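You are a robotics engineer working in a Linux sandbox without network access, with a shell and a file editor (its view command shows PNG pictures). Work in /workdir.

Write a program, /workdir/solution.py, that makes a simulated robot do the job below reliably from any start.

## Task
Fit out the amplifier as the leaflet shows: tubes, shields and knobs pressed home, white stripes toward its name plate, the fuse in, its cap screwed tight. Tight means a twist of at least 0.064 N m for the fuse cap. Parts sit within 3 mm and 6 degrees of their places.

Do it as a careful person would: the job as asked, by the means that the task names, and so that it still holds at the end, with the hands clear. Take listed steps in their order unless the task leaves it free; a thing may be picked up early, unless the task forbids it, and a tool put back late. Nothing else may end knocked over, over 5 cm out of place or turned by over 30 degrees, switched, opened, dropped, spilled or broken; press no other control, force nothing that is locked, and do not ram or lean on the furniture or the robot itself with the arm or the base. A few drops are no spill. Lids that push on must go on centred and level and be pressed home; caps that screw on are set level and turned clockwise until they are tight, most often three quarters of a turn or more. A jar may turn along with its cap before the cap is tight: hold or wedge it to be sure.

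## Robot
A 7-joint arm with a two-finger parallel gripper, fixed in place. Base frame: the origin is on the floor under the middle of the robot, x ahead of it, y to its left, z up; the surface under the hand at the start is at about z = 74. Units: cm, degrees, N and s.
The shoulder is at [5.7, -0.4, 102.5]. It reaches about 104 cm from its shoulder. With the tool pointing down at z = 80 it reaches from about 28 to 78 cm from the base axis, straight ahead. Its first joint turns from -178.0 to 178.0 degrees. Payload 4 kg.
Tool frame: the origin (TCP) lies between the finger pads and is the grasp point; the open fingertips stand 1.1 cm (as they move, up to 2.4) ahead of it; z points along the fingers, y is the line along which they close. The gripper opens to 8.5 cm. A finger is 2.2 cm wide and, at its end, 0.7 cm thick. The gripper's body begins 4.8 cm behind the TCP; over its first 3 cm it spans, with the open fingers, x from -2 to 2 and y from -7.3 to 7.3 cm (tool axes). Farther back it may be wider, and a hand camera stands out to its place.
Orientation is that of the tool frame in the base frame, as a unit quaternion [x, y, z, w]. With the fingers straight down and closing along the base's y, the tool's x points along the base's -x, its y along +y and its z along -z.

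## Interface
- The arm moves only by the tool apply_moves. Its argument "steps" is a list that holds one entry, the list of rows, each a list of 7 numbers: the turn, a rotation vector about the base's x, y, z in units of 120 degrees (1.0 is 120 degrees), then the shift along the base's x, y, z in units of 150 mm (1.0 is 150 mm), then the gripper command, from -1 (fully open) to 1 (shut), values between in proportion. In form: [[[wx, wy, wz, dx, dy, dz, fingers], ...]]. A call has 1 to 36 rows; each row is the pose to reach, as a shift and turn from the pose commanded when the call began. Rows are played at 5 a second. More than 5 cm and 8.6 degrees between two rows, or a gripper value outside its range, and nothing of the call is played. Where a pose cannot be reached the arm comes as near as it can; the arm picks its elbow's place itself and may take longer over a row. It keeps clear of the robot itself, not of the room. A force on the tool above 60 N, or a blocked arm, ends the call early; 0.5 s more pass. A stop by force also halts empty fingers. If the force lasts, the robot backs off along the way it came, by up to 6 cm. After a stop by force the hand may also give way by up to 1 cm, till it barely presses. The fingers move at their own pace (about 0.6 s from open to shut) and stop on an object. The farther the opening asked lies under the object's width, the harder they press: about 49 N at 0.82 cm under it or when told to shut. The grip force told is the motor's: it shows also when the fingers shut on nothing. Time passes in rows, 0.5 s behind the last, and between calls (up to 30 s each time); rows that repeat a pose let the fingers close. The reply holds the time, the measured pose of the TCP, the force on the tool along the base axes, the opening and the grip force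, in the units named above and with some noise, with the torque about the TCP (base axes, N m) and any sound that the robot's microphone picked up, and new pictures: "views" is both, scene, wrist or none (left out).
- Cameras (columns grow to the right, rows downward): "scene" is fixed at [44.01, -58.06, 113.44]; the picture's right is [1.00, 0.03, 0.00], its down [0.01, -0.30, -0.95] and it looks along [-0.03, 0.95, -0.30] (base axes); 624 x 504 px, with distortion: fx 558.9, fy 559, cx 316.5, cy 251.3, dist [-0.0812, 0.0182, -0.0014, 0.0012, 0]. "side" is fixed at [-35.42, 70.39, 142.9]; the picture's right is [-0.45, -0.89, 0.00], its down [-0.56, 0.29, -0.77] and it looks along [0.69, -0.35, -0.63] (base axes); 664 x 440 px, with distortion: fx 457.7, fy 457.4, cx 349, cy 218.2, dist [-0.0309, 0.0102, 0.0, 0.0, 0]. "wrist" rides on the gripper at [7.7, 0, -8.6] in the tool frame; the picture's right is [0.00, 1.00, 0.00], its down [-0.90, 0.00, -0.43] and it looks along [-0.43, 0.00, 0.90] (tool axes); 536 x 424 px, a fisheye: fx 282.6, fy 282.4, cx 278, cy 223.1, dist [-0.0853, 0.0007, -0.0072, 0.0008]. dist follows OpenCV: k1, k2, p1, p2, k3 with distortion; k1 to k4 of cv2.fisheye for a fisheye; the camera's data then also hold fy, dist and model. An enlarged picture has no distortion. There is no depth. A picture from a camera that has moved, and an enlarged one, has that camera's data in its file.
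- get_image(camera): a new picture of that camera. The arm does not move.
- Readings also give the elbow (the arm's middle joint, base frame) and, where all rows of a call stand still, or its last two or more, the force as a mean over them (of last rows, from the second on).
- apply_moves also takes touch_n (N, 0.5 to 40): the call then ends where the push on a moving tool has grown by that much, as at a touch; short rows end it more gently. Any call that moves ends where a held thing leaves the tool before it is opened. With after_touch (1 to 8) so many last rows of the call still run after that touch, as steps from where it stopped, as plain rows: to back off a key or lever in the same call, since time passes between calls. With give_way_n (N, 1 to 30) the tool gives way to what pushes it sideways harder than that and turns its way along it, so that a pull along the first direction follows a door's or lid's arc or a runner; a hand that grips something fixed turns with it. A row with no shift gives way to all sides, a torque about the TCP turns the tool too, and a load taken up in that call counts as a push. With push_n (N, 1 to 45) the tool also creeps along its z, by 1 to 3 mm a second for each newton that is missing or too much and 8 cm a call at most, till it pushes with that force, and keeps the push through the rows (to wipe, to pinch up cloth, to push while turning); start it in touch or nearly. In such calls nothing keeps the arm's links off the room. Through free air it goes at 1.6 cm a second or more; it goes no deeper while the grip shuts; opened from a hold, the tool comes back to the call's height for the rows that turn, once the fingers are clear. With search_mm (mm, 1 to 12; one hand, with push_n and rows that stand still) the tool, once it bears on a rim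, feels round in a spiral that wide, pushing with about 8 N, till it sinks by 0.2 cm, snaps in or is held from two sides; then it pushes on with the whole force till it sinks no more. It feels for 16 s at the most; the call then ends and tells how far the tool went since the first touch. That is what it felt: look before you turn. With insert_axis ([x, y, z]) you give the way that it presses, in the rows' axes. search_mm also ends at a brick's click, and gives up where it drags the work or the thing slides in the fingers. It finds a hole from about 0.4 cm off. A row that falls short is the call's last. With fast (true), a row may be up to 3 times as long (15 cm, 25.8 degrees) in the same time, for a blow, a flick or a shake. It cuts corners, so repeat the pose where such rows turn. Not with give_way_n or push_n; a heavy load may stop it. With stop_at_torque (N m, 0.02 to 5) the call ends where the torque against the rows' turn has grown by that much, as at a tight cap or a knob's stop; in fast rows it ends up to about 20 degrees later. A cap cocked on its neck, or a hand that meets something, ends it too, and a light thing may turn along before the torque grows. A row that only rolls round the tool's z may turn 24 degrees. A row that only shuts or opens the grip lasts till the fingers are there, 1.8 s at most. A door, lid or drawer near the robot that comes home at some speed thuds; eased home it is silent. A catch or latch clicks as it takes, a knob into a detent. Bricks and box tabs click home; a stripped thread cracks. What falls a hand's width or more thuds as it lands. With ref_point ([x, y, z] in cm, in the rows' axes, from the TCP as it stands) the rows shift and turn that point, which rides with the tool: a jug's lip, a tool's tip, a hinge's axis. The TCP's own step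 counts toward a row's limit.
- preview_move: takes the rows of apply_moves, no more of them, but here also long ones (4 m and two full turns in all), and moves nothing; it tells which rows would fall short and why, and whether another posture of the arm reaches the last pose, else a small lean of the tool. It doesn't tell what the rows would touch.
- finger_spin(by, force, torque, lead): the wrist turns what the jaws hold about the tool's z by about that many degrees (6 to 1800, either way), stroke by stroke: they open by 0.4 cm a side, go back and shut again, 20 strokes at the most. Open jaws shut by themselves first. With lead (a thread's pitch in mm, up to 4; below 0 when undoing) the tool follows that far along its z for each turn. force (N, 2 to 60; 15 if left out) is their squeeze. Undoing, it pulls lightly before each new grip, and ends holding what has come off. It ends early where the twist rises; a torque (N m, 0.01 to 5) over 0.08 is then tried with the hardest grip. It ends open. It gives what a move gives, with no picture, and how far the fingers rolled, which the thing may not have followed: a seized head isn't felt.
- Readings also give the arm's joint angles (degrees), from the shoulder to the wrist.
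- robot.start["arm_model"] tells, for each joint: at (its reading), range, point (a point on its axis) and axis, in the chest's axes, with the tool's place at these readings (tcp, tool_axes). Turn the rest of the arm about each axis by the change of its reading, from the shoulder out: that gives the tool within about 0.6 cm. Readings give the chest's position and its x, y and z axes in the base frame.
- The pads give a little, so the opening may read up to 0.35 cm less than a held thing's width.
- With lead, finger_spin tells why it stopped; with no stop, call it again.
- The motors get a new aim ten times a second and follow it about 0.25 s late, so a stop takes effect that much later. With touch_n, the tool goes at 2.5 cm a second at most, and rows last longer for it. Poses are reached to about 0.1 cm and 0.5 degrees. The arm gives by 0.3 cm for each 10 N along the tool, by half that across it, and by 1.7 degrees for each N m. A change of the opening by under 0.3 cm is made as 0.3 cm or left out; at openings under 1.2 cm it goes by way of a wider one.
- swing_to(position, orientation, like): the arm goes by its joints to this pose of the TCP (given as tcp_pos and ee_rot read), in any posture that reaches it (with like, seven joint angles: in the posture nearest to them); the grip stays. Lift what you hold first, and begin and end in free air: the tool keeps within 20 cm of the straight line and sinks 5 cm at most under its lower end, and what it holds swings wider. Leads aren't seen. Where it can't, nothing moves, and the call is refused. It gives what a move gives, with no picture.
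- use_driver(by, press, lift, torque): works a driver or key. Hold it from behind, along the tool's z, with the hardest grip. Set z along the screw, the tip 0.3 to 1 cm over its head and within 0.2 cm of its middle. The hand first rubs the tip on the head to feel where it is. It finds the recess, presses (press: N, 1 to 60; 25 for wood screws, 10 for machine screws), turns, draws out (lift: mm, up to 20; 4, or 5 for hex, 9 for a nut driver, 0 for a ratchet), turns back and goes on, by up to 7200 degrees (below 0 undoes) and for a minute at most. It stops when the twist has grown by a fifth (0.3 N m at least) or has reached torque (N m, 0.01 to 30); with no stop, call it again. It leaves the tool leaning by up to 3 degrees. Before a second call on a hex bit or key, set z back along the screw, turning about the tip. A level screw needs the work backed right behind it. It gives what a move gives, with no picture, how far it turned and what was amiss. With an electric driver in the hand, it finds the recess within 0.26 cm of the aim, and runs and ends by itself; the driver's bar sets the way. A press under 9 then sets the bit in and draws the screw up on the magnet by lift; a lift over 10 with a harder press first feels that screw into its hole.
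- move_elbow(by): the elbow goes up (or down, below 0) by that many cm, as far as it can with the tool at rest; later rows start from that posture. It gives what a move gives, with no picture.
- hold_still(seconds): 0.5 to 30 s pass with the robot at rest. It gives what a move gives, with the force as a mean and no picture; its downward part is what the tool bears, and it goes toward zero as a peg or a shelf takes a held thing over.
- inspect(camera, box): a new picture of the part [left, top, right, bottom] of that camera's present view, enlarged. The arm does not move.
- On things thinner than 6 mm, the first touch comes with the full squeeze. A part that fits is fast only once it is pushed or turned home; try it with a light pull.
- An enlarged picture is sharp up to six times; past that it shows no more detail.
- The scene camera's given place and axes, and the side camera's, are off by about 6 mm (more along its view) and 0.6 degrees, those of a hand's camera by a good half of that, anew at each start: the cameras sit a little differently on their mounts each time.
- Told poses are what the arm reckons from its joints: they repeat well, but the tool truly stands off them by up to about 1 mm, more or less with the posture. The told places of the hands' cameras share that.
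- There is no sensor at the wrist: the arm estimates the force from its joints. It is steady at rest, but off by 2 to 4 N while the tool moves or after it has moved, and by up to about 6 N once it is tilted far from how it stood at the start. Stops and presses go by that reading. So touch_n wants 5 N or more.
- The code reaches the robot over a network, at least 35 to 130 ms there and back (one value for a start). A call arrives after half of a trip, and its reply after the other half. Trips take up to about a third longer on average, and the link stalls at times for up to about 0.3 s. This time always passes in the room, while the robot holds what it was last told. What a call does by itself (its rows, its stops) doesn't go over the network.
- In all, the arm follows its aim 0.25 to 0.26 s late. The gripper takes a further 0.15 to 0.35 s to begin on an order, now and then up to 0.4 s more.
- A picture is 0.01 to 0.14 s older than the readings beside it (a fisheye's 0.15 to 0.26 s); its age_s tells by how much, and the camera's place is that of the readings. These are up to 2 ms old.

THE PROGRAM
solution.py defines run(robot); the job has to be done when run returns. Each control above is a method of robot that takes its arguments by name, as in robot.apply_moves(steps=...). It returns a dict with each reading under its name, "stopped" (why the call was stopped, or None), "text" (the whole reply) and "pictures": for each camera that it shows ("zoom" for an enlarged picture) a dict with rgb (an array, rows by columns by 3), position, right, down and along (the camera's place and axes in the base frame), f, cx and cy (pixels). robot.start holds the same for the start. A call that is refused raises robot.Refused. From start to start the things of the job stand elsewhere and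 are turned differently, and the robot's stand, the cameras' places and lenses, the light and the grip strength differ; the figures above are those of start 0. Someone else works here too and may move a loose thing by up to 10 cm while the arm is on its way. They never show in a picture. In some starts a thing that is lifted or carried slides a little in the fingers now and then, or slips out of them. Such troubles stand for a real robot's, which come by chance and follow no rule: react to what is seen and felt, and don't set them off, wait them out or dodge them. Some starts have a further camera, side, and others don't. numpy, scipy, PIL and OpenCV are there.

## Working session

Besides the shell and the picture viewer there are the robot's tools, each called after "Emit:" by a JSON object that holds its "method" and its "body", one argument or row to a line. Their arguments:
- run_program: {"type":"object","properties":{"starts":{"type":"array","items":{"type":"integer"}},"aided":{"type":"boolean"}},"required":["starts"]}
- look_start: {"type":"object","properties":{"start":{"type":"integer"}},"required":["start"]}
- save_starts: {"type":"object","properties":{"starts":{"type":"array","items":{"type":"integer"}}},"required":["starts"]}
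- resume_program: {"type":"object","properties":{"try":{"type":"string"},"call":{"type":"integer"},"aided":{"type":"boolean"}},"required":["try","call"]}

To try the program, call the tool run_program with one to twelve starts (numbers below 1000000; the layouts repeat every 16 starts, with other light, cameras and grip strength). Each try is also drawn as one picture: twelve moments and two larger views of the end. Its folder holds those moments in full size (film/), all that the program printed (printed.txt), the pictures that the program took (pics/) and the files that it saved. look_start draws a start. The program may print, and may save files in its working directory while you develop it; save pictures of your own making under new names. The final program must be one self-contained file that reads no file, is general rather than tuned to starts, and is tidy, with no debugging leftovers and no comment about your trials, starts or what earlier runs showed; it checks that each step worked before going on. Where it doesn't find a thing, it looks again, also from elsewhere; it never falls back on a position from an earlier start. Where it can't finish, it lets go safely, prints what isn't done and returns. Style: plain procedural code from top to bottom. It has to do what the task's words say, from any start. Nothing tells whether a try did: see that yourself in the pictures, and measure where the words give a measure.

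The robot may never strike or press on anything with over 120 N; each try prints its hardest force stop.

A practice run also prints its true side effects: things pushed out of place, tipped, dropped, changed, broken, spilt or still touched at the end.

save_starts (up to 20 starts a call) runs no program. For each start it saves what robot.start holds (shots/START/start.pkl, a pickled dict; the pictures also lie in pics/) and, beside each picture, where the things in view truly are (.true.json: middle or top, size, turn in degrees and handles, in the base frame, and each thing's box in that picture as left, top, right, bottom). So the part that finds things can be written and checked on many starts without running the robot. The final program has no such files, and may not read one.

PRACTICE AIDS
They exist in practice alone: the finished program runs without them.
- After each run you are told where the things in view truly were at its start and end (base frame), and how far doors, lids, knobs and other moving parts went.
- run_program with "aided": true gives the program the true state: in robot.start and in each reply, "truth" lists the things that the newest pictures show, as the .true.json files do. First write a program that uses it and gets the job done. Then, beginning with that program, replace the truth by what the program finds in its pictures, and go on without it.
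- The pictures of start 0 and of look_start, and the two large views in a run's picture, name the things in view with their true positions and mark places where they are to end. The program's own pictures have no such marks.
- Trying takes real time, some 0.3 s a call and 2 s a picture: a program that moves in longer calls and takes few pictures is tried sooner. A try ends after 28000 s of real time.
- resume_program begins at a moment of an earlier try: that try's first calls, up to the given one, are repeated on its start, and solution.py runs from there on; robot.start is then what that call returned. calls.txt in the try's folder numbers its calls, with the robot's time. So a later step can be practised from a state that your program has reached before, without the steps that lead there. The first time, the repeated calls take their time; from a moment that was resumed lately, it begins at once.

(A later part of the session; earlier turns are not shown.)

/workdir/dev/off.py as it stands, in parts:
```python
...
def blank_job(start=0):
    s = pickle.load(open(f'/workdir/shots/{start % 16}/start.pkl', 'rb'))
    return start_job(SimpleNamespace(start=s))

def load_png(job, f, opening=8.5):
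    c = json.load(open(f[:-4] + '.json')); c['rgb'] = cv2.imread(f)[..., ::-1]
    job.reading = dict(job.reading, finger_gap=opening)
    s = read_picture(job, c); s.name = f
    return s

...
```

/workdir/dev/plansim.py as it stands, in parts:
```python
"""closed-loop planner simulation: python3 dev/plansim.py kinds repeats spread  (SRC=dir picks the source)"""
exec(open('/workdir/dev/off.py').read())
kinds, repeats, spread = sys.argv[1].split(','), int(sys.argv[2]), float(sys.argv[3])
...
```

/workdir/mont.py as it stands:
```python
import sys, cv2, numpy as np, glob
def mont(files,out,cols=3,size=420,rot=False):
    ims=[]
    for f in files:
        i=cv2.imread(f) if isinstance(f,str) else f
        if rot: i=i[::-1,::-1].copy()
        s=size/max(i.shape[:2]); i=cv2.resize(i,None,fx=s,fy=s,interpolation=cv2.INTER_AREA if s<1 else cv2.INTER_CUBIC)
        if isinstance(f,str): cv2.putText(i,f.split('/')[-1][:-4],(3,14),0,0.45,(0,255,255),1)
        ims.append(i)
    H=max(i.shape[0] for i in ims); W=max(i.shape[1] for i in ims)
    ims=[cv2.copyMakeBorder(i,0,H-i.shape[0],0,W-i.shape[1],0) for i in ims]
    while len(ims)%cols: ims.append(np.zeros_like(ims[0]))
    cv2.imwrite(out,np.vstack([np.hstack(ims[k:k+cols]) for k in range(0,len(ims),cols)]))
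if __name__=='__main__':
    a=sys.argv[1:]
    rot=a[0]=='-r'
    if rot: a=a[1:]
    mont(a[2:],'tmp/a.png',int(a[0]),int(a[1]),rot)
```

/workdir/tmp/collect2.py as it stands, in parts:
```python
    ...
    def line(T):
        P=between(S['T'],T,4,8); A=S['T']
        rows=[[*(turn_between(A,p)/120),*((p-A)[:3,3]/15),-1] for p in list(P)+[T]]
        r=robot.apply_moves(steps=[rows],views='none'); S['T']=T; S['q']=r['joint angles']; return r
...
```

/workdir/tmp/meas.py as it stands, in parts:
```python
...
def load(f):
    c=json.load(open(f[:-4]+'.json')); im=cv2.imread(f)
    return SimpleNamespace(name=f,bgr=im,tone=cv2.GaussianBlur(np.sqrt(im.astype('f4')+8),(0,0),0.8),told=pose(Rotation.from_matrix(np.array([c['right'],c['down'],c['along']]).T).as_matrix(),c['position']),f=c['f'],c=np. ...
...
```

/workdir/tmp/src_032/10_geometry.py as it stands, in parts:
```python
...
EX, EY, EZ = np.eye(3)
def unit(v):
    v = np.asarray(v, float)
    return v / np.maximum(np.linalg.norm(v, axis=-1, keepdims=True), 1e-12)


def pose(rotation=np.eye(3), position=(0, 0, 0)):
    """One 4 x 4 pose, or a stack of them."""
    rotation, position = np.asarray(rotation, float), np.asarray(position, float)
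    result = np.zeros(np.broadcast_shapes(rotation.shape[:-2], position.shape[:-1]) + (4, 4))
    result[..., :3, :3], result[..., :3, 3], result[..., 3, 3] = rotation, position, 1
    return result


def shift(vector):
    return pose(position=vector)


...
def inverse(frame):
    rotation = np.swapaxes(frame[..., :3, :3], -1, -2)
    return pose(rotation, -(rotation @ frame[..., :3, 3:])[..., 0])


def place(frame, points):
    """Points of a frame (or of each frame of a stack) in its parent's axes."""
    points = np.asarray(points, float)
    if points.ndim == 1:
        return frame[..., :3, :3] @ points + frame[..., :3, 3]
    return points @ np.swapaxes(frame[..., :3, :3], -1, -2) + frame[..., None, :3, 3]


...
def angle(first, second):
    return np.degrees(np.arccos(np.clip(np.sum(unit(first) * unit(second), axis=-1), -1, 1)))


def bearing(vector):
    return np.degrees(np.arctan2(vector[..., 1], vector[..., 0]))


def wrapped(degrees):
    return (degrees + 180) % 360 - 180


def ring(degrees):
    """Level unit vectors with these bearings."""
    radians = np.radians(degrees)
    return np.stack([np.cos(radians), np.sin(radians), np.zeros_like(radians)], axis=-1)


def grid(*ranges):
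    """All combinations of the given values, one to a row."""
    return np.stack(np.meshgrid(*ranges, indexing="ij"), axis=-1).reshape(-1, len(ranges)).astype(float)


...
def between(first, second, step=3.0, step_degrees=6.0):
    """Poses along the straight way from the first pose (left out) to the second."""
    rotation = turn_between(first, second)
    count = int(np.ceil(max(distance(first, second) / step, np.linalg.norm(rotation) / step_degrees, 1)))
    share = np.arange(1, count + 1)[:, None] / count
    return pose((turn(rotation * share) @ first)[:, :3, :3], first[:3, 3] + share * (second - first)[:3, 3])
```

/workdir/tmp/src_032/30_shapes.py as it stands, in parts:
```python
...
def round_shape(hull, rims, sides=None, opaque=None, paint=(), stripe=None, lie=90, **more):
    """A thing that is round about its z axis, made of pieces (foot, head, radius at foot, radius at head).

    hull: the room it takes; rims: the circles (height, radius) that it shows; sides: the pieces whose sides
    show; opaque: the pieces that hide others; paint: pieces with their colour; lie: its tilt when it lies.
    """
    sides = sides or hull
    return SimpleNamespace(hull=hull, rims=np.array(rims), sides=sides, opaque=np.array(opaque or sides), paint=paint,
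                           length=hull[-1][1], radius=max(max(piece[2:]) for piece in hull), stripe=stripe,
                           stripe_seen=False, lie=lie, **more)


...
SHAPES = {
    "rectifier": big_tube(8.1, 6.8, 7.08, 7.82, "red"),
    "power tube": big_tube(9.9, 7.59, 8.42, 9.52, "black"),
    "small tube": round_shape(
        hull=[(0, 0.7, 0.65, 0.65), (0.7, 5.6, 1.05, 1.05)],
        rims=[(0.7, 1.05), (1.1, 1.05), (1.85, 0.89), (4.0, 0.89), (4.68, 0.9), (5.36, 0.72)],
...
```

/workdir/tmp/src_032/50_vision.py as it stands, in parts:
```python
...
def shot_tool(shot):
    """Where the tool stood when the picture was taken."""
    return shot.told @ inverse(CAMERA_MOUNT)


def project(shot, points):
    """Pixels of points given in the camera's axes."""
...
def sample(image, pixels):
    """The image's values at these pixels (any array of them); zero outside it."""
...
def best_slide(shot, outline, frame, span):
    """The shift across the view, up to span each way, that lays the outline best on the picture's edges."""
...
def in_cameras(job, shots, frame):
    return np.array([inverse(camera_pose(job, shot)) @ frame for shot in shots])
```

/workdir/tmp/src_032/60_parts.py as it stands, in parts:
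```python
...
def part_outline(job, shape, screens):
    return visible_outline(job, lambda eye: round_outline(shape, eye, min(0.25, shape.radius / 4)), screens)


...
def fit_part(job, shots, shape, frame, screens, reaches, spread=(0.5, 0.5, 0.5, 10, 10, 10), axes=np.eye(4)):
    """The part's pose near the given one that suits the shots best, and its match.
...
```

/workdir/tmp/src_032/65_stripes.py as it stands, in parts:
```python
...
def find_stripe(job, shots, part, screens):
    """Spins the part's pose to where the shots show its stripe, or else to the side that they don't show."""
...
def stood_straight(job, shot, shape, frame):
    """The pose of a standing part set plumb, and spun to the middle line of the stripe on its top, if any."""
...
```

Emit:
{"method": "run_program", "body": {
  "starts": [218,219,220,221,222,223,226,228,229,244],
  "aided": false
}}

```text
start 218: the program ran to its end; ended at 1679 s after 862 calls; force stops 0; side effects: none; picture: runs/032_start218/film.png
truly, at the start (base frame, cm): glass fuse middle [57.6, 11.7, 76.8], turned -45.0 degrees; rectifier tube middle [17.1, 71.4, 75.6], turned -4.0 degrees; black power tube middle [18.3, 45.5, 76.8], turned 137.0 degrees; black power tube middle [23.7, 66.8, 80.6], turned -45.0 degrees; small glass tube middle [18.0, 51.3, 78.7], turned -45.0 degrees; tube shield middle [63.2, 6.4, 76.0], turned -157.0 degrees; small glass tube middle [23.3, 56.6, 78.7], turned -45.0 degrees; tube shield middle [66.5, 15.4, 76.6], turned 95.0 degrees; small glass tube middle [28.6, 61.9, 78.7], turned -45.0 degrees; tube shield middle [51.0, 54.0, 75.4], turned -95.0 degrees; control knob middle [60.2, 13.4, 76.1], turned -138.0 degrees; control knob middle [58.8, 39.2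, 76.1], turned -50.0 degrees; fuse cap middle [47.4, 15.8, 76.4], turned 131.0 degrees; amplifier chassis middle [40.7, 39.2, 81.2], turned -45.0 degrees; amplifier board middle [40.7, 39.2, 75.3], turned -45.0 degrees
truly, at the end (base frame, cm): rectifier tube middle [40.9, 46.8, 84.5], turned -47.0 degrees; black power tube middle [48.2, 39.5, 85.4], turned -46.0 degrees; black power tube middle [44.6, 43.2, 85.4], turned -45.0 degrees; small glass tube middle [39.4, 38.0, 83.2], turned -180.0 degrees; tube shield middle [43.3, 34.1, 83.4], turned 104.0 degrees; small glass tube middle [35.5, 41.9, 83.2], turned -135.0 degrees; tube shield middle [39.4, 38.0, 83.4], turned -16.0 degrees; small glass tube middle [43.3, 34.1, 83.2], turned 180.0 degrees; tube shield middle [35.5, 41.9, 83.4], turned -135.0 degrees; control knob middle [45.1, 24.6, 81.4], turned -45.0 degrees; control knob middle [40.5, 29.2, 81.4], turned -46.0 degrees; fuse cap middle [28.3, 44.6, 82.3], turned 170.0 degrees; amplifier chassis middle [40.7, 39.3, 81.2], turned -45.0 degrees; amplifier board middle [40.7, 39.3, 75.3], turned -45.0 degrees
The amplifier is fitted out.

start 219: the program ran to its end; ended at 1718 s after 867 calls; force stops 0; side effects: none; picture: runs/032_start219/film.png
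truly, at the start (base frame, cm): glass fuse middle [39.0, -27.5, 76.8], turned -90.0 degrees; rectifier tube middle [46.7, 43.8, 75.6], turned -74.0 degrees; black power tube middle [33.0, 30.8, 76.8], turned 0.0 degrees; black power tube middle [54.0, 35.5, 80.6], turned -90.0 degrees; small glass tube middle [39.0, 28.5, 78.7], turned -90.0 degrees; tube shield middle [32.7, -12.7, 76.6], turned 146.0 degrees; small glass tube middle [46.5, 28.5, 78.7], turned -90.0 degrees; tube shield middle [48.0, -22.1, 76.6], turned -62.0 degrees; small glass tube middle [54.0, 28.5, 78.7], turned -90.0 degrees; tube shield middle [55.7, -17.0, 76.6], turned 153.0 degrees; control knob middle [38.0, -31.4, 76.1], turned -100.0 degrees; control knob middle [65.5, -20.5, 74.9], turned -73.0 degrees; fuse cap middle [48.9, -31.7, 76.3], turned -81.0 degrees; amplifier chassis middle [46.5, 4.0, 81.2], turned -90.0 degrees; amplifier board middle [46.5, 4.0, 75.3], turned -90.0 degrees
truly, at the end (base frame, cm): rectifier tube middle [52.0, 9.2, 84.5], turned -90.0 degrees; black power tube middle [52.0, -1.2, 85.4], turned -90.0 degrees; black power tube middle [52.0, 4.0, 85.4], turned -90.0 degrees; small glass tube middle [44.7, 4.0, 83.2], turned -45.0 degrees; tube shield middle [44.7, -1.5, 83.4], turned -1.0 degrees; small glass tube middle [44.7, 9.5, 83.2], turned -180.0 degrees; tube shield middle [44.7, 9.5, 83.4], turned 45.0 degrees; small glass tube middle [44.7, -1.5, 83.2], turned 135.0 degrees; tube shield middle [44.7, 4.0, 83.4], turned 121.0 degrees; control knob middle [39.3, -3.0, 81.4], turned -91.0 degrees; control knob middle [39.3, -9.5, 81.4], turned -89.0 degrees; fuse cap middle [41.5, 16.5, 82.3], turned 76.0 degrees; amplifier chassis middle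 [46.5, 4.0, 81.2], turned -90.0 degrees; amplifier board middle [46.5, 4.0, 75.3], turned -90.0 degrees; amplifier leaflet middle [75.2, 6.9, 87.3], turned -82.0 degrees
Setback: the shield slipped out of the fingers.
The amplifier is fitted out.

start 220: the program ran to its end; ended at 1749 s after 890 calls; force stops 0; side effects: none; picture: runs/032_start220/film.png
truly, at the start (base frame, cm): glass fuse middle [39.0, -22.5, 76.8], turned -90.0 degrees; rectifier tube middle [49.6, 48.4, 75.6], turned 60.0 degrees; black power tube middle [33.1, 36.9, 76.8], turned 11.0 degrees; black power tube middle [54.0, 40.5, 80.6], turned -90.0 degrees; small glass tube middle [39.0, 33.5, 78.7], turned -90.0 degrees; tube shield middle [33.4, -16.7, 76.6], turned 177.0 degrees; small glass tube middle [46.5, 33.5, 78.7], turned -90.0 degrees; tube shield middle [44.4, -23.4, 76.6], turned -19.0 degrees; small glass tube middle [54.0, 33.5, 78.7], turned -90.0 degrees; tube shield middle [64.1, -16.4, 75.4], turned 2.0 degrees; control knob middle [41.0, -16.6, 76.1], turned 175.0 degrees; control knob middle [62.6, 5.4, 74.9], turned -101.0 degrees; fuse cap middle [33.5, -25.6, 76.3], turned -29.0 degrees; amplifier chassis middle [46.5, 9.0, 81.2], turned -90.0 degrees; amplifier board middle [46.5, 9.0, 75.3], turned -90.0 degrees
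truly, at the end (base frame, cm): rectifier tube middle [52.0, 14.2, 84.5], turned -90.0 degrees; black power tube middle [52.0, 3.8, 85.4], turned -90.0 degrees; black power tube middle [52.0, 9.0, 85.4], turned -90.0 degrees; small glass tube middle [44.7, 9.0, 83.2], turned -45.0 degrees; tube shield middle [44.7, 14.5, 83.4], turned 30.0 degrees; small glass tube middle [44.7, 14.5, 83.2], turned -180.0 degrees; tube shield middle [44.7, 9.0, 83.4], turned 53.0 degrees; small glass tube middle [44.7, 3.5, 83.2], turned -45.0 degrees; tube shield middle [44.7, 3.5, 83.4], turned -57.0 degrees; control knob middle [39.3, -4.5, 81.4], turned -90.0 degrees; control knob middle [39.3, 2.0, 81.4], turned -90.0 degrees; fuse cap middle [41.5, 21.5, 82.3], turned 165.0 degrees; amplifier chassis middle [46.5, 9.0, 81.2], turned -90.0 degrees; amplifier board middle [46.5, 9.0, 75.3], turned -90.0 degrees; amplifier leaflet middle [79.5, 15.4, 87.3], turned -91.0 degrees
Setback: the shield does not show under the hand.
Setback: the shield is not where it was.
The amplifier is fitted out.

start 221: the program ran to its end; ended at 1736 s after 866 calls; force stops 0; side effects: none; picture: runs/032_start221/film.png
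truly, at the start (base frame, cm): rectifier tube middle [18.6, 71.5, 75.6], turned 141.0 degrees; black power tube middle [10.3, 50.6, 76.8], turned -134.0 degrees; black power tube middle [23.7, 66.8, 80.6], turned -45.0 degrees; small glass tube middle [18.0, 51.3, 78.7], turned -45.0 degrees; tube shield middle [38.4, 22.8, 76.6], turned 83.0 degrees; small glass tube middle [23.3, 56.6, 78.7], turned -45.0 degrees; tube shield middle [31.3, 30.5, 76.6], turned 45.0 degrees; small glass tube middle [28.6, 61.9, 78.7], turned -45.0 degrees; tube shield middle [61.5, 45.1, 75.4], turned -134.0 degrees; control knob middle [49.1, 18.3, 76.1], turned 69.0 degrees; control knob middle [54.0, 47.8, 75.5], turned 44.0 degrees; fuse cap middle [67.4, -2.4, 75.2], turned 136.0 degrees; amplifier chassis middle [40.6, 39.3, 81.2], turned -45.0 degrees; amplifier board middle [40.6, 39.3, 75.3], turned -45.0 degrees
truly, at the end (base frame, cm): rectifier tube middle [40.9, 46.9, 84.5], turned -45.0 degrees; black power tube middle [48.2, 39.5, 85.4], turned -45.0 degrees; black power tube middle [44.6, 43.2, 85.4], turned -45.0 degrees; small glass tube middle [39.4, 38.0, 83.2], turned -180.0 degrees; tube shield middle [39.4, 38.0, 83.4], turned 105.0 degrees; small glass tube middle [35.5, 41.9, 83.2], turned -135.0 degrees; tube shield middle [35.5, 41.9, 83.4], turned -14.0 degrees; small glass tube middle [43.3, 34.1, 83.2], turned -180.0 degrees; tube shield middle [43.3, 34.1, 83.4], turned -179.0 degrees; control knob middle [40.5, 29.3, 81.4], turned -45.0 degrees; control knob middle [45.1, 24.7, 81.4], turned -45.0 degrees; fuse cap middle [28.3, 44.6, 82.3], turned -127.0 degrees; amplifier chassis middle [40.7, 39.3, 81.2], turned -45.0 degrees; amplifier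 board middle [40.7, 39.3, 75.3], turned -45.0 degrees
The amplifier is fitted out.

start 222: the program ran to its end; ended at 1548 s after 800 calls; force stops 0; side effects: none; picture: runs/032_start222/film.png
truly, at the start (base frame, cm): glass fuse middle [54.1, 15.2, 76.8], turned -45.0 degrees; rectifier tube middle [11.6, 80.5, 75.6], turned 157.0 degrees; black power tube middle [-4.8, 65.9, 75.6], turned -28.0 degrees; black power tube middle [20.1, 70.4, 80.6], turned -45.0 degrees; small glass tube middle [14.5, 54.8, 78.7], turned -45.0 degrees; tube shield middle [52.9, 10.3, 76.6], turned 25.0 degrees; small glass tube middle [19.8, 60.1, 78.7], turned -45.0 degrees; tube shield middle [56.7, 25.8, 76.6], turned 57.0 degrees; small glass tube middle [25.1, 65.4, 78.7], turned -45.0 degrees; tube shield middle [65.3, 33.2, 76.6], turned 22.0 degrees; control knob middle [36.3, 24.7, 76.1], turned -142.0 degrees; control knob middle [59.2, 40.3, 76.1], turned -30.0 degrees; fuse cap middle [48.0, 25.2, 76.3], turned -84.0 degrees; amplifier chassis middle [37.1, 42.8, 81.2], turned -45.0 degrees; amplifier board middle [37.1, 42.8, 75.3], turned -45.0 degrees
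truly, at the end (base frame, cm): rectifier tube middle [37.3, 50.4, 84.5], turned -46.0 degrees; black power tube middle [44.7, 43.1, 85.4], turned -46.0 degrees; black power tube middle [41.0, 46.7, 85.4], turned -45.0 degrees; tube shield middle [35.9, 41.6, 83.4], turned -165.0 degrees; small glass tube middle [32.0, 45.4, 83.2], turned -135.0 degrees; tube shield middle [32.0, 45.4, 83.4], turned 75.0 degrees; small glass tube middle [39.8, 37.7, 83.2], turned -180.0 degrees; tube shield middle [39.8, 37.7, 83.4], turned -71.0 degrees; control knob middle [37.0, 32.8, 81.4], turned -45.0 degrees; control knob middle [41.6, 28.2, 81.4], turned -45.0 degrees; fuse cap middle [24.8, 48.1, 82.3], turned -41.0 degrees; amplifier chassis middle [37.1, 42.8, 81.2], turned -45.0 degrees; amplifier board middle [37.1, 42.8, 75.3], turned -45.0 degrees
Setback: the shield is not where it was.
The amplifier is fitted out.

start 223: the program ran to its end; ended at 1866 s after 984 calls; force stops 0; side effects: none; picture: runs/032_start223/film.png
truly, at the start (base frame, cm): rectifier tube middle [7.1, 77.6, 75.6], turned 111.0 degrees; black power tube middle [-5.6, 57.1, 76.5], turned 158.0 degrees; black power tube middle [13.1, 70.4, 80.6], turned -45.0 degrees; small glass tube middle [7.4, 54.8, 78.7], turned -45.0 degrees; tube shield middle [32.9, 21.0, 76.6], turned 101.0 degrees; small glass tube middle [12.7, 60.1, 78.7], turned -45.0 degrees; tube shield middle [36.9, 14.7, 76.4], turned -87.0 degrees; small glass tube middle [18.0, 65.4, 78.7], turned -45.0 degrees; tube shield middle [54.4, 32.9, 76.6], turned -143.0 degrees; control knob middle [42.8, 19.0, 76.1], turned -61.0 degrees; control knob middle [62.6, 36.0, 74.9], turned -121.0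 degrees; fuse cap middle [48.8, 7.9, 75.5], turned -35.0 degrees; amplifier chassis middle [30.0, 42.8, 81.2], turned -45.0 degrees; amplifier board middle [30.0, 42.8, 75.3], turned -45.0 degrees
truly, at the end (base frame, cm): rectifier tube middle [30.3, 50.4, 84.5], turned -45.0 degrees; black power tube middle [37.6, 43.0, 85.4], turned -45.0 degrees; black power tube middle [33.9, 46.7, 85.4], turned -45.0 degrees; small glass tube middle [28.8, 41.6, 83.2], turned 0.0 degrees; tube shield middle [24.9, 45.4, 83.4], turned 90.0 degrees; small glass tube middle [24.9, 45.4, 83.2], turned -135.0 degrees; tube shield middle [28.8, 41.6, 83.4], turned 48.0 degrees; small glass tube middle [32.7, 37.7, 83.2], turned 0.0 degrees; tube shield middle [32.7, 37.7, 83.4], turned -138.0 degrees; control knob middle [29.9, 32.8, 81.4], turned -45.0 degrees; control knob middle [34.5, 28.2, 81.4], turned -45.0 degrees; fuse cap middle [17.7, 48.1, 82.3], turned 94.0 degrees; amplifier chassis middle [30.0, 42.8, 81.2], turned -45.0 degrees; amplifier board middle [30.0, 42.8, 75.3], turned -45.0 degrees
Setback: the rectifier does not show under the hand.
Setback: the rectifier is not where it was.
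Setback: the rectifier is not where it was.
The amplifier is fitted out.

start 226: the program ran to its end; ended at 1505 s after 790 calls; force stops 0; side effects: none; picture: runs/032_start226/film.png
truly, at the start (base frame, cm): glass fuse middle [47.0, 15.2, 76.8], turned -45.0 degrees; rectifier tube middle [2.5, 74.9, 75.6], turned -61.0 degrees; black power tube middle [-11.8, 66.3, 75.6], turned -30.0 degrees; black power tube middle [13.1, 70.4, 80.6], turned -45.0 degrees; small glass tube middle [7.4, 54.8, 78.7], turned -45.0 degrees; tube shield middle [42.0, 10.9, 76.6], turned 163.0 degrees; small glass tube middle [12.7, 60.1, 78.7], turned -45.0 degrees; tube shield middle [47.4, 25.5, 78.4], turned -45.0 degrees; small glass tube middle [18.0, 65.4, 78.7], turned -45.0 degrees; tube shield middle [53.2, 33.6, 76.6], turned -110.0 degrees; control knob middle [37.5, 16.1, 76.1], turned -93.0 degrees; control knob middle [56.3, 23.4, 76.1], turned -51.0 degrees; fuse cap middle [43.3, 21.2, 76.3], turned -135.0 degrees; orange t-shirt middle [80.6, 19.2, 77.6], its own corners (two of the hem, then the upper outer ends) [[86.6, 13.9, 74.5], [80.9, 18.4, 74.5], [84.1, 29.6, 74.5], [79.1, 9.9, 74.5]], the middle of its top edge [76.3, 26.7, 74.9], 20% lying open; shirt basket middle [81.5, 19.6, 78.5], turned 45.0 degrees
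truly, at the end (base frame, cm): rectifier tube middle [30.3, 50.4, 84.5], turned -44.0 degrees; black power tube middle [37.6, 43.0, 85.4], turned -46.0 degrees; black power tube middle [33.9, 46.7, 85.4], turned -44.0 degrees; small glass tube middle [28.8, 41.5, 83.2], turned 0.0 degrees; tube shield middle [28.8, 41.5, 83.4], turned 90.0 degrees; small glass tube middle [24.9, 45.4, 83.2], turned -135.0 degrees; tube shield middle [24.9, 45.4, 83.4], turned 75.0 degrees; small glass tube middle [32.7, 37.7, 83.2], turned 0.0 degrees; tube shield middle [32.7, 37.7, 83.4], turned -169.0 degrees; control knob middle [29.9, 32.8, 81.4], turned -45.0 degrees; control knob middle [34.5, 28.2, 81.4], turned -49.0 degrees; fuse cap middle [17.7, 48.1, 82.3], turned 80.0 degrees; amplifier chassis middle [30.1, 42.8, 81.2], turned -45.0 degrees; amplifier board middle [30.1, 42.8, 75.3], turned -45.0 degrees
Setback: the knob's stripe does not face the name plate.
The amplifier is fitted out.

start 228: the program ran to its end; ended at 1644 s after 823 calls; force stops 0; side effects: none; picture: runs/032_start228/film.png
truly, at the start (base frame, cm): glass fuse middle [47.0, 15.2, 76.8], turned -45.0 degrees; rectifier tube middle [4.4, 76.5, 75.6], turned 121.0 degrees; black power tube middle [-9.5, 69.2, 75.6], turned 138.0 degrees; black power tube middle [13.1, 70.4, 80.6], turned -45.0 degrees; small glass tube middle [7.4, 54.8, 78.7], turned -45.0 degrees; tube shield middle [45.7, 22.7, 76.6], turned -44.0 degrees; small glass tube middle [12.7, 60.1, 78.7], turned -45.0 degrees; tube shield middle [36.8, 16.6, 76.6], turned 14.0 degrees; small glass tube middle [18.0, 65.4, 78.7], turned -45.0 degrees; tube shield middle [42.4, 58.0, 75.4],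 turned -108.0 degrees; control knob middle [28.8, 20.9, 75.1], turned 112.0 degrees; control knob middle [47.4, 47.5, 74.9], turned -157.0 degrees; fuse cap middle [53.4, 23.1, 76.3], turned 9.0 degrees; amplifier chassis middle [30.0, 42.8, 81.2], turned -45.0 degrees
truly, at the end (base frame, cm): rectifier tube middle [30.3, 50.4, 84.5], turned -45.0 degrees; black power tube middle [37.6, 43.1, 85.4], turned -46.0 degrees; black power tube middle [33.9, 46.7, 85.4], turned -43.0 degrees; small glass tube middle [28.8, 41.6, 83.2], turned 0.0 degrees; tube shield middle [32.7, 37.7, 83.4], turned -168.0 degrees; small glass tube middle [24.9, 45.4, 83.2], turned -135.0 degrees; tube shield middle [24.9, 45.4, 83.4], turned 61.0 degrees; small glass tube middle [32.7, 37.7, 83.2], turned 0.0 degrees; tube shield middle [28.8, 41.6, 83.4], turned -117.0 degrees; control knob middle [34.5, 28.2, 81.4], turned -45.0 degrees; control knob middle [29.9, 32.8, 81.4], turned -45.0 degrees; fuse cap middle [17.7, 48.1, 82.3], turned -173.0 degrees; amplifier chassis middle [30.1, 42.8, 81.2], turned -45.0 degrees; amplifier board middle [30.1, 42.8, 75.3], turned -45.0 degrees
The amplifier is fitted out.

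start 229: the program ran to its end; ended at 1505 s after 740 calls; force stops 0; side effects: none; picture: runs/032_start229/film.png
truly, at the start (base frame, cm): glass fuse middle [44.0, -22.5, 76.8], turned -90.0 degrees; rectifier tube middle [58.2, 49.6, 75.6], turned 89.0 degrees; black power tube middle [37.8, 25.6, 76.8], turned -164.0 degrees; black power tube middle [59.0, 40.5, 80.6], turned -90.0 degrees; small glass tube middle [44.0, 33.5, 78.7], turned -90.0 degrees; tube shield middle [51.3, -16.5, 76.6], turned -54.0 degrees; small glass tube middle [51.5, 33.5, 78.7], turned -90.0 degrees; tube shield middle [38.3, -15.2, 76.6], turned 121.0 degrees; small glass tube middle [59.0, 33.5, 78.7], turned -90.0 degrees; tube shield middle [64.1, -12.3, 76.6], turned 21.0 degrees; control knob middle [42.0, -29.7, 75.1], turned -8.0 degrees; control knob middle [64.1, -22.0, 76.1], turned 10.0 degrees; fuse cap middle [39.5, -22.6, 76.3], turned -123.0 degrees; amplifier chassis middle [51.5, 9.0, 81.2], turned -90.0 degrees; amplifier board middle [51.5, 9.0, 75.3], turned -90.0 degrees
truly, at the end (base frame, cm): rectifier tube middle [57.0, 14.2, 84.5], turned -90.0 degrees; black power tube middle [57.0, 3.8, 85.4], turned -90.0 degrees; black power tube middle [57.0, 9.0, 85.4], turned -90.0 degrees; small glass tube middle [49.7, 9.0, 83.2], turned -45.0 degrees; tube shield middle [49.7, 9.0, 83.4], turned 147.0 degrees; small glass tube middle [49.7, 14.5, 83.2], turned 180.0 degrees; tube shield middle [49.7, 14.5, 83.4], turned -15.0 degrees; small glass tube middle [49.7, 3.5, 83.2], turned 135.0 degrees; tube shield middle [49.7, 3.5, 83.4], turned 60.0 degrees; control knob middle [44.3, -4.5, 81.4], turned -90.0 degrees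; control knob middle [44.3, 2.0, 81.4], turned -90.0 degrees; fuse cap middle [46.5, 21.5, 82.3], turned 161.0 degrees; amplifier chassis middle [51.5, 9.0, 81.2], turned -90.0 degrees; amplifier board middle [51.5, 9.0, 75.3], turned -90.0 degrees
The amplifier is fitted out.

start 244: the program ran to its end; ended at 1593 s after 820 calls; force stops 0; side effects: none; picture: runs/032_start244/film.png
truly, at the start (base frame, cm): glass fuse middle [47.0, 15.2, 76.8], turned -45.0 degrees; rectifier tube middle [4.4, 76.5, 75.6], turned 121.0 degrees; black power tube middle [-9.5, 69.2, 75.6], turned 138.0 degrees; black power tube middle [13.1, 70.4, 80.6], turned -45.0 degrees; small glass tube middle [7.4, 54.8, 78.7], turned -45.0 degrees; tube shield middle [45.7, 22.7, 76.6], turned -44.0 degrees; small glass tube middle [12.7, 60.1, 78.7], turned -45.0 degrees; tube shield middle [36.8, 16.6, 76.6], turned 14.0 degrees; small glass tube middle [18.0, 65.4, 78.7], turned -45.0 degrees; tube shield middle [42.4, 58.0, 75.4], turned -108.0 degrees; control knob middle [28.8, 20.9, 75.1], turned 112.0 degrees; control knob middle [47.4, 47.5, 74.9], turned -157.0 degrees; fuse cap middle [53.4, 23.1, 76.3], turned 9.0 degrees
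truly, at the end (base frame, cm): rectifier tube middle [30.3, 50.4, 84.5], turned -44.0 degrees; black power tube middle [37.6, 43.0, 85.4], turned -45.0 degrees; black power tube middle [33.9, 46.7, 85.4], turned -46.0 degrees; small glass tube middle [28.8, 41.5, 83.2], turned 0.0 degrees; tube shield middle [32.7, 37.7, 83.4], turned 101.0 degrees; small glass tube middle [24.9, 45.4, 83.2], turned -135.0 degrees; tube shield middle [24.9, 45.4, 83.4], turned 78.0 degrees; small glass tube middle [32.7, 37.7, 83.2], turned 0.0 degrees; tube shield middle [28.8, 41.5, 83.4], turned -120.0 degrees; control knob middle [34.5, 28.2, 81.4], turned -45.0 degrees; control knob middle [29.9, 32.8, 81.4], turned -45.0 degrees; fuse cap middle [17.7, 48.1, 82.3], turned -177.0 degrees; amplifier chassis middle [30.1, 42.8, 81.2], turned -45.0 degrees; amplifier board middle [30.1, 42.8, 75.3], turned -45.0 degrees
Setback: the power tube does not show under the hand.
The amplifier is fitted out.
```

```bash
cd /workdir && cat > dev/seen_at.py <<'E'
import sys, glob, json, cv2, numpy as np
def pics(run):
    run = '/workdir/runs/' + run
    times = [float(l.split()[1]) for l in open(run + '/calls.txt') if l.split()[3] == 'inspect']
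    return list(zip(sorted(glob.glob(f'{run}/pics/*zoom.png'), key=lambda f: int(f.split('/')[-1].split('_')[0])), times))
def aimed(run, point, tol=0.12):
    out = []
    for f, t in pics(run):
        c = json.load(open(f[:-4] + '.json')); v = np.array(point) - c['position']
        l = np.array([np.dot(v, c[k]) for k in ('right', 'down', 'along')])
        u = l[:2] / l[2] * c['f'] + [c['cx'], c['cy']]
        if np.abs(u / 536 - 0.5).max() < tol and c['f'] / l[2] > 45: out.append((f, t))
    return out
def tile(f, label, size=300):
    im = cv2.resize(cv2.imread(f), (size, size)); cv2.putText(im, label, (3, 18), 0, 0.6, (0, 255, 0), 2); return im
def save(ims, cols, out='/workdir/tmp/a.png'):
    ims = ims + [np.zeros_like(ims[0])] * (-len(ims) % cols)
    cv2.imwrite(out, np.vstack([np.hstack(ims[i:i + cols]) for i in range(0, len(ims), cols)]))
E
cat > tmp/v1.py <<'E'
exec(open('/workdir/dev/seen_at.py').read())
caps = {218: (28.3, 44.6), 219: (41.5, 16.5), 220: (41.5, 21.5), 221: (28.3, 44.6), 222: (24.8, 48.1), 223: (17.7, 48.1), 226: (17.7, 48.1), 228: (17.7, 48.1), 229: (46.5, 21.5), 244: (17.7, 48.1)}
ims = []
for s, xy in caps.items():
    run = f'032_start{s}'
    spins = [float(l.split()[1]) for l in open(f'/workdir/runs/{run}/calls.txt') if l.split()[3] == 'finger_spin']
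    f, t = [p for p in aimed(run, [*xy, 81.8]) if p[1] < spins[0]][-1]
    ims.append(tile(f, f'{s} fuse {t}')); print(s, spins)
for f, t in aimed('032_start222', [35.9, 41.6, 83.2])[:2]: ims.append(tile(f, f'222 mid {t}'))
save(ims, 4)
ims = [tile(f, f'226 {t}', 260) for f, t in pics('032_start226')[-18:]]
save(ims, 6, '/workdir/tmp/b.png')
E
python3 tmp/v1.py
```

```text
218 [1506.1, 1529.0, 1540.2]
219 [1542.5, 1566.9, 1578.3]
220 [1565.6, 1588.2, 1599.9]
221 [1476.8, 1512.0, 1523.3]
222 [1346.3, 1383.9, 1395.6]
223 [1690.9, 1716.2, 1727.4]
226 [1289.5, 1315.3, 1327.2]
228 [1359.0, 1384.4, 1395.8]
229 [1258.2, 1281.5, 1293.1]
244 [1314.1, 1340.0, 1352.0]
```

View /workdir/tmp/a.png

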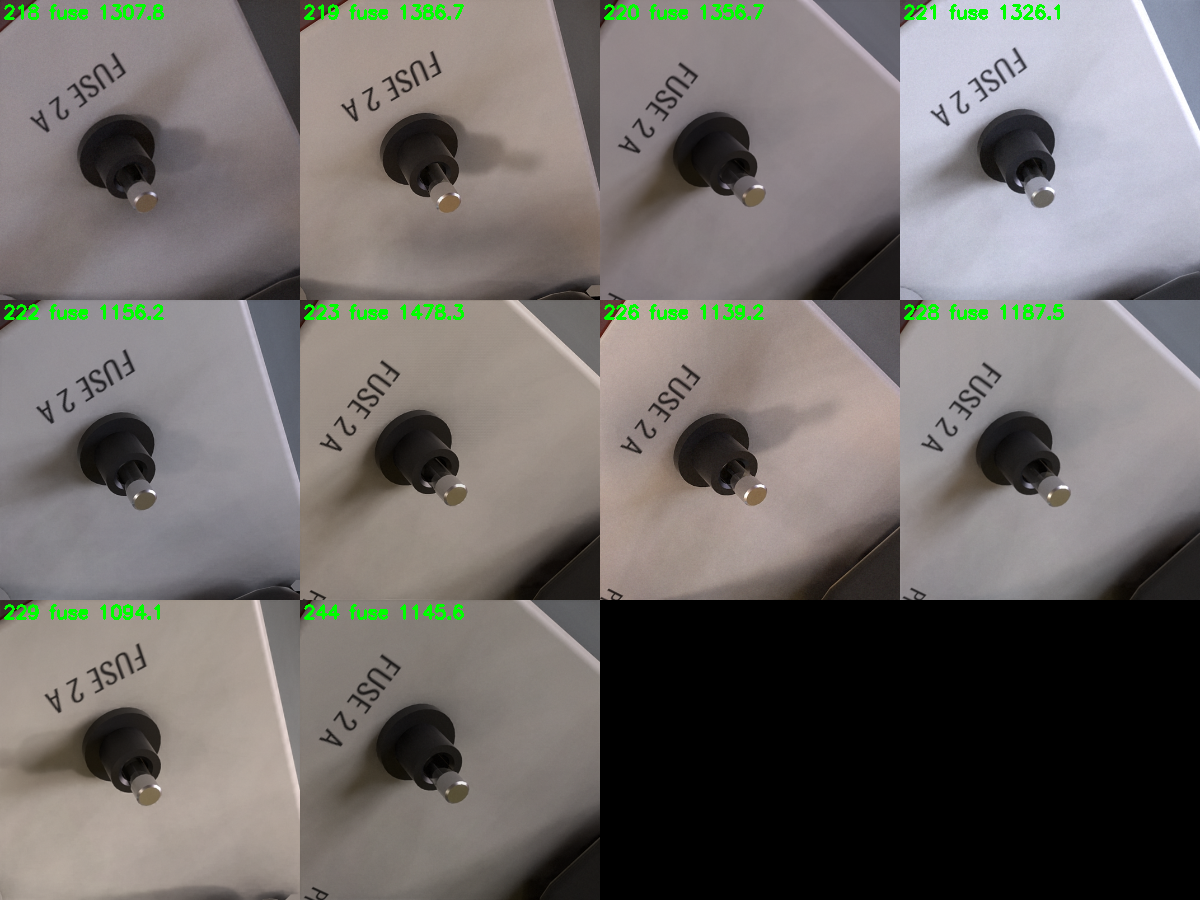

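View /workdir/tmp/b.png

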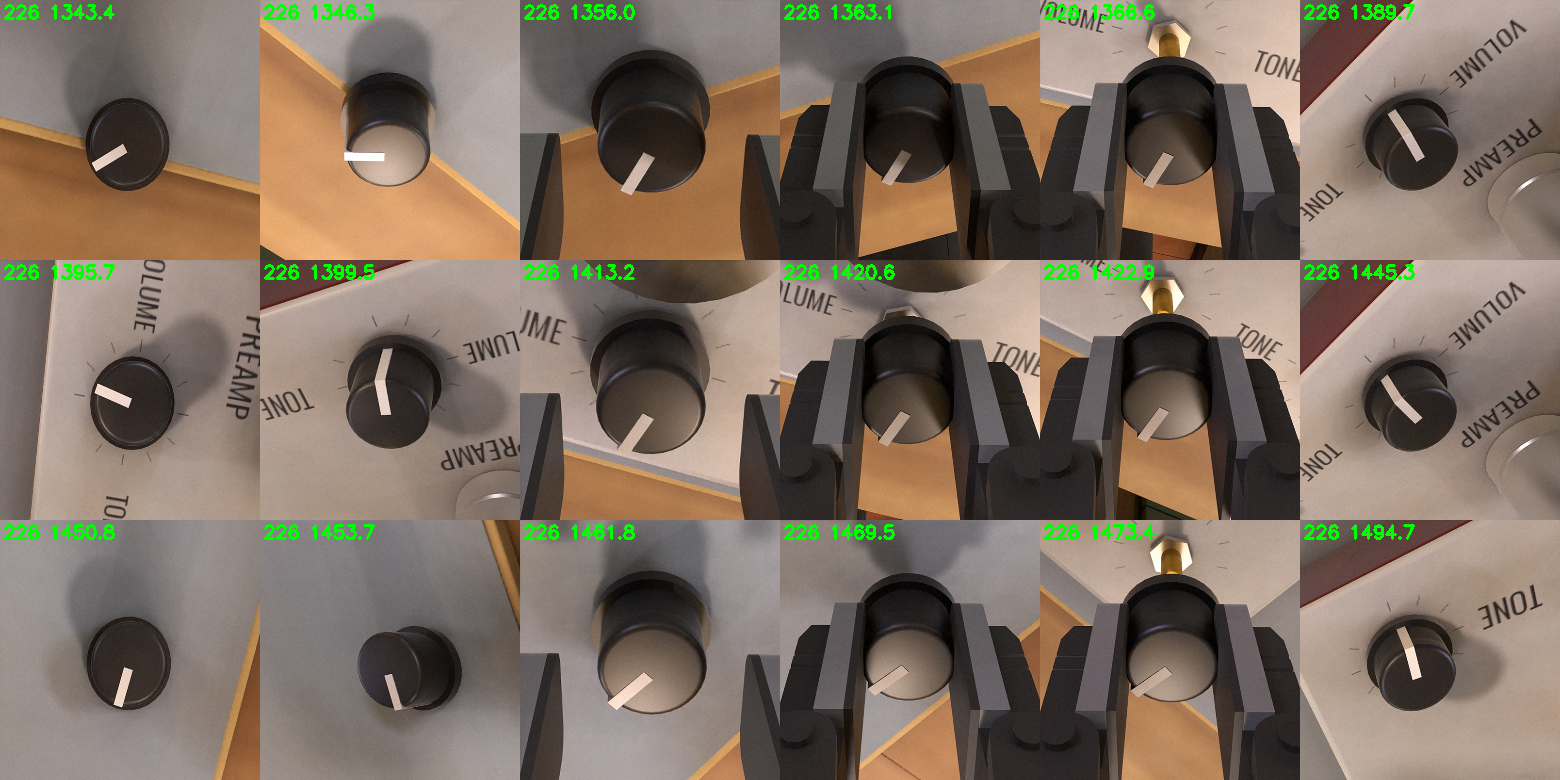

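```bash
cd /workdir && cat > tmp/v2.py <<'E'
exec(open('/workdir/dev/seen_at.py').read())
ims = []
for f, t in pics('032_start222'):
    c = json.load(open(f[:-4] + '.json')); v = np.array([35.9, 41.6, 83.2]) - c['position']
    l = np.array([np.dot(v, c[k]) for k in ('right', 'down', 'along')]); u = l[:2] / l[2] * c['f'] + [c['cx'], c['cy']]
    if np.abs(u / 536 - 0.5).max() < 0.1 and t > 400: ims.append(tile(f, f'222 mid {t}', 350))
save(ims, 4)
E
python3 tmp/v2.py; cat > tmp/k1.py <<'E'
exec(open('/workdir/dev/off.py').read())
exec(open('/workdir/dev/seen_at.py').read())
run, last = sys.argv[1], int(sys.argv[2])
job = blank_job(int(run.split('start')[1])); job.amp = np.eye(4)
shape = SimpleNamespace(**{**vars(SHAPES['knob']), 'stripe_seen': True})
ims = []
for f, t in pics(run)[-last:]:
    shot = load_png(job, f, 8.5)
    cam = shot.told
    ray = unit(np.array([(268 - shot.centre[0]) / shot.focus[0], (268 - shot.centre[1]) / shot.focus[1], 1]))
    best = None
    for dist in np.arange(11, 24, 1.0):
        fr = shift(place(cam, ray * dist) - 0.9 * EZ)
        fr = shift(best_slide(shot, part_outline(job, SHAPES['knob'], []), in_cameras(job, [shot], fr)[0], 0.7)) @ fr
        fr, m = fit_part(job, [shot], SHAPES['knob'], fr, [], [0.3, 0.2, 0.12, 0.08, 0.06], (0.5, 0.5, 0.5, 0.5, 0.5, 0.5))
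        if best is None or m > best[1]: best = fr, m
    fr = best[0]
    top = place(inverse(cam) @ pose(position=fr[:3, 3]), grid(np.linspace(-1.3, 1.3, 260), np.linspace(1.3, -1.3, 260), [1.86]))
    im = np.ascontiguousarray(sample(shot.rgb, project(shot, top)).reshape(260, 260, 3).transpose(1, 0, 2)[..., ::-1].astype(np.uint8))
    part = SimpleNamespace(kind='knob', shape=shape, pose=fr)
    _log, log = log, lambda *a: None
    find_stripe(job, [shot], part, [])
    a = bearing(part.pose[:3, 0]); b = bearing(stood_straight(job, shot, part.shape, part.pose)[:3, 0])
    tool = shot_tool(shot)
    print(t, round(best[1], 2), np.round(fr[:3, 3], 2), 'find', round(a, 1), 'straight', round(b, 1), 'tool', round(bearing(tool[:3, 1]), 1), 'lean', round(angle(tool[:3, 2], -EZ), 1), 'rel', round(wrapped(b - bearing(tool[:3, 1])), 1))
    e = ring(b - 90); cv2.line(im, (130, 130), (int(130 + 130 * e[0]), int(130 - 130 * e[1])), (0, 0, 255), 1, cv2.LINE_AA)
    cv2.putText(im, f'{t} {b:.1f}', (3, 18), 0, 0.6, (0, 255, 0), 2); ims.append(im)
save(ims, 6, '/workdir/tmp/b.png')
E
python3 tmp/k1.py 032_start226 18
```

```text
1343.4 0.72 [37.91 16.23 75.66] find -91.9 straight -93.0 tool -32.1 lean 0.2 rel -61.0
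1346.3 0.33 [37.76 16.48 75.4 ] find -88.0 straight -93.1 tool -2.1 lean 16.0 rel -91.0
1356.0 0.67 [37.9  15.97 75.58] find -91.8 straight -93.1 tool -65.6 lean 0.1 rel -27.5
1363.1 0.49 [37.84 15.94 77.  ] find -89.9 straight -92.7 tool -65.6 lean 0.1 rel -27.1
1366.6 0.41 [30.17 32.87 83.83] find -55.7 straight -57.8 tool -30.1 lean 0.2 rel -27.7
1389.7 0.68 [29.38 33.04 80.7 ] find -57.3 straight -57.3 tool 84.0 lean 15.9 rel -141.2
1395.7 0.74 [29.65 33.2  81.14] find -57.5 straight -57.4 tool 54.4 lean 0.1 rel -111.7
1399.5 0.64 [29.24 32.83 80.62] find -57.7 straight -57.4 tool 113.2 lean 15.8 rel -170.6
1413.2 0.44 [30.25 32.97 80.83] find -55.7 straight -57.4 tool -26.8 lean 0.2 rel -30.6
1420.6 0.27 [30.3  32.91 82.34] find -55.1 straight -58.1 tool -26.8 lean 0.2 rel -31.4
1422.9 0.3 [30.16 32.99 83.96] find -43.8 straight -47.4 tool -15.0 lean 0.5 rel -32.3
1445.3 0.72 [29.36 33.06 80.7 ] find -45.5 straight -45.4 tool 84.4 lean 16.0 rel -129.8
1450.8 0.73 [56.65 23.48 75.65] find -51.3 straight -51.5 tool -34.5 lean 0.1 rel -16.9
1453.7 0.67 [56.68 23.14 75.5 ] find -55.9 straight -51.7 tool -63.6 lean 16.0 rel 12.0
1461.8 0.37 [56.47 23.73 75.59] find -48.6 straight -47.2 tool -6.3 lean 0.2 rel -41.0
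1469.5 0.23 [56.47 23.73 77.05] find -0.0 straight -0.0 tool -2.2 lean 0.1 rel 2.2
1473.4 0.3 [34.64 28.37 83.8 ] find 2.0 straight 2.0 tool -0.1 lean 0.2 rel 2.1
1494.7 0.72 [33.88 28.34 80.68] find -49.2 straight -49.3 tool 104.2 lean 15.9 rel -153.4Traceback (most recent call last):
  File "/workdir/tmp/v2.py", line 7, in <module>
    save(ims, 4)
    ~~~~^^^^^^^^
  File "<string>", line 17, in save
IndexError: list index out of range
```

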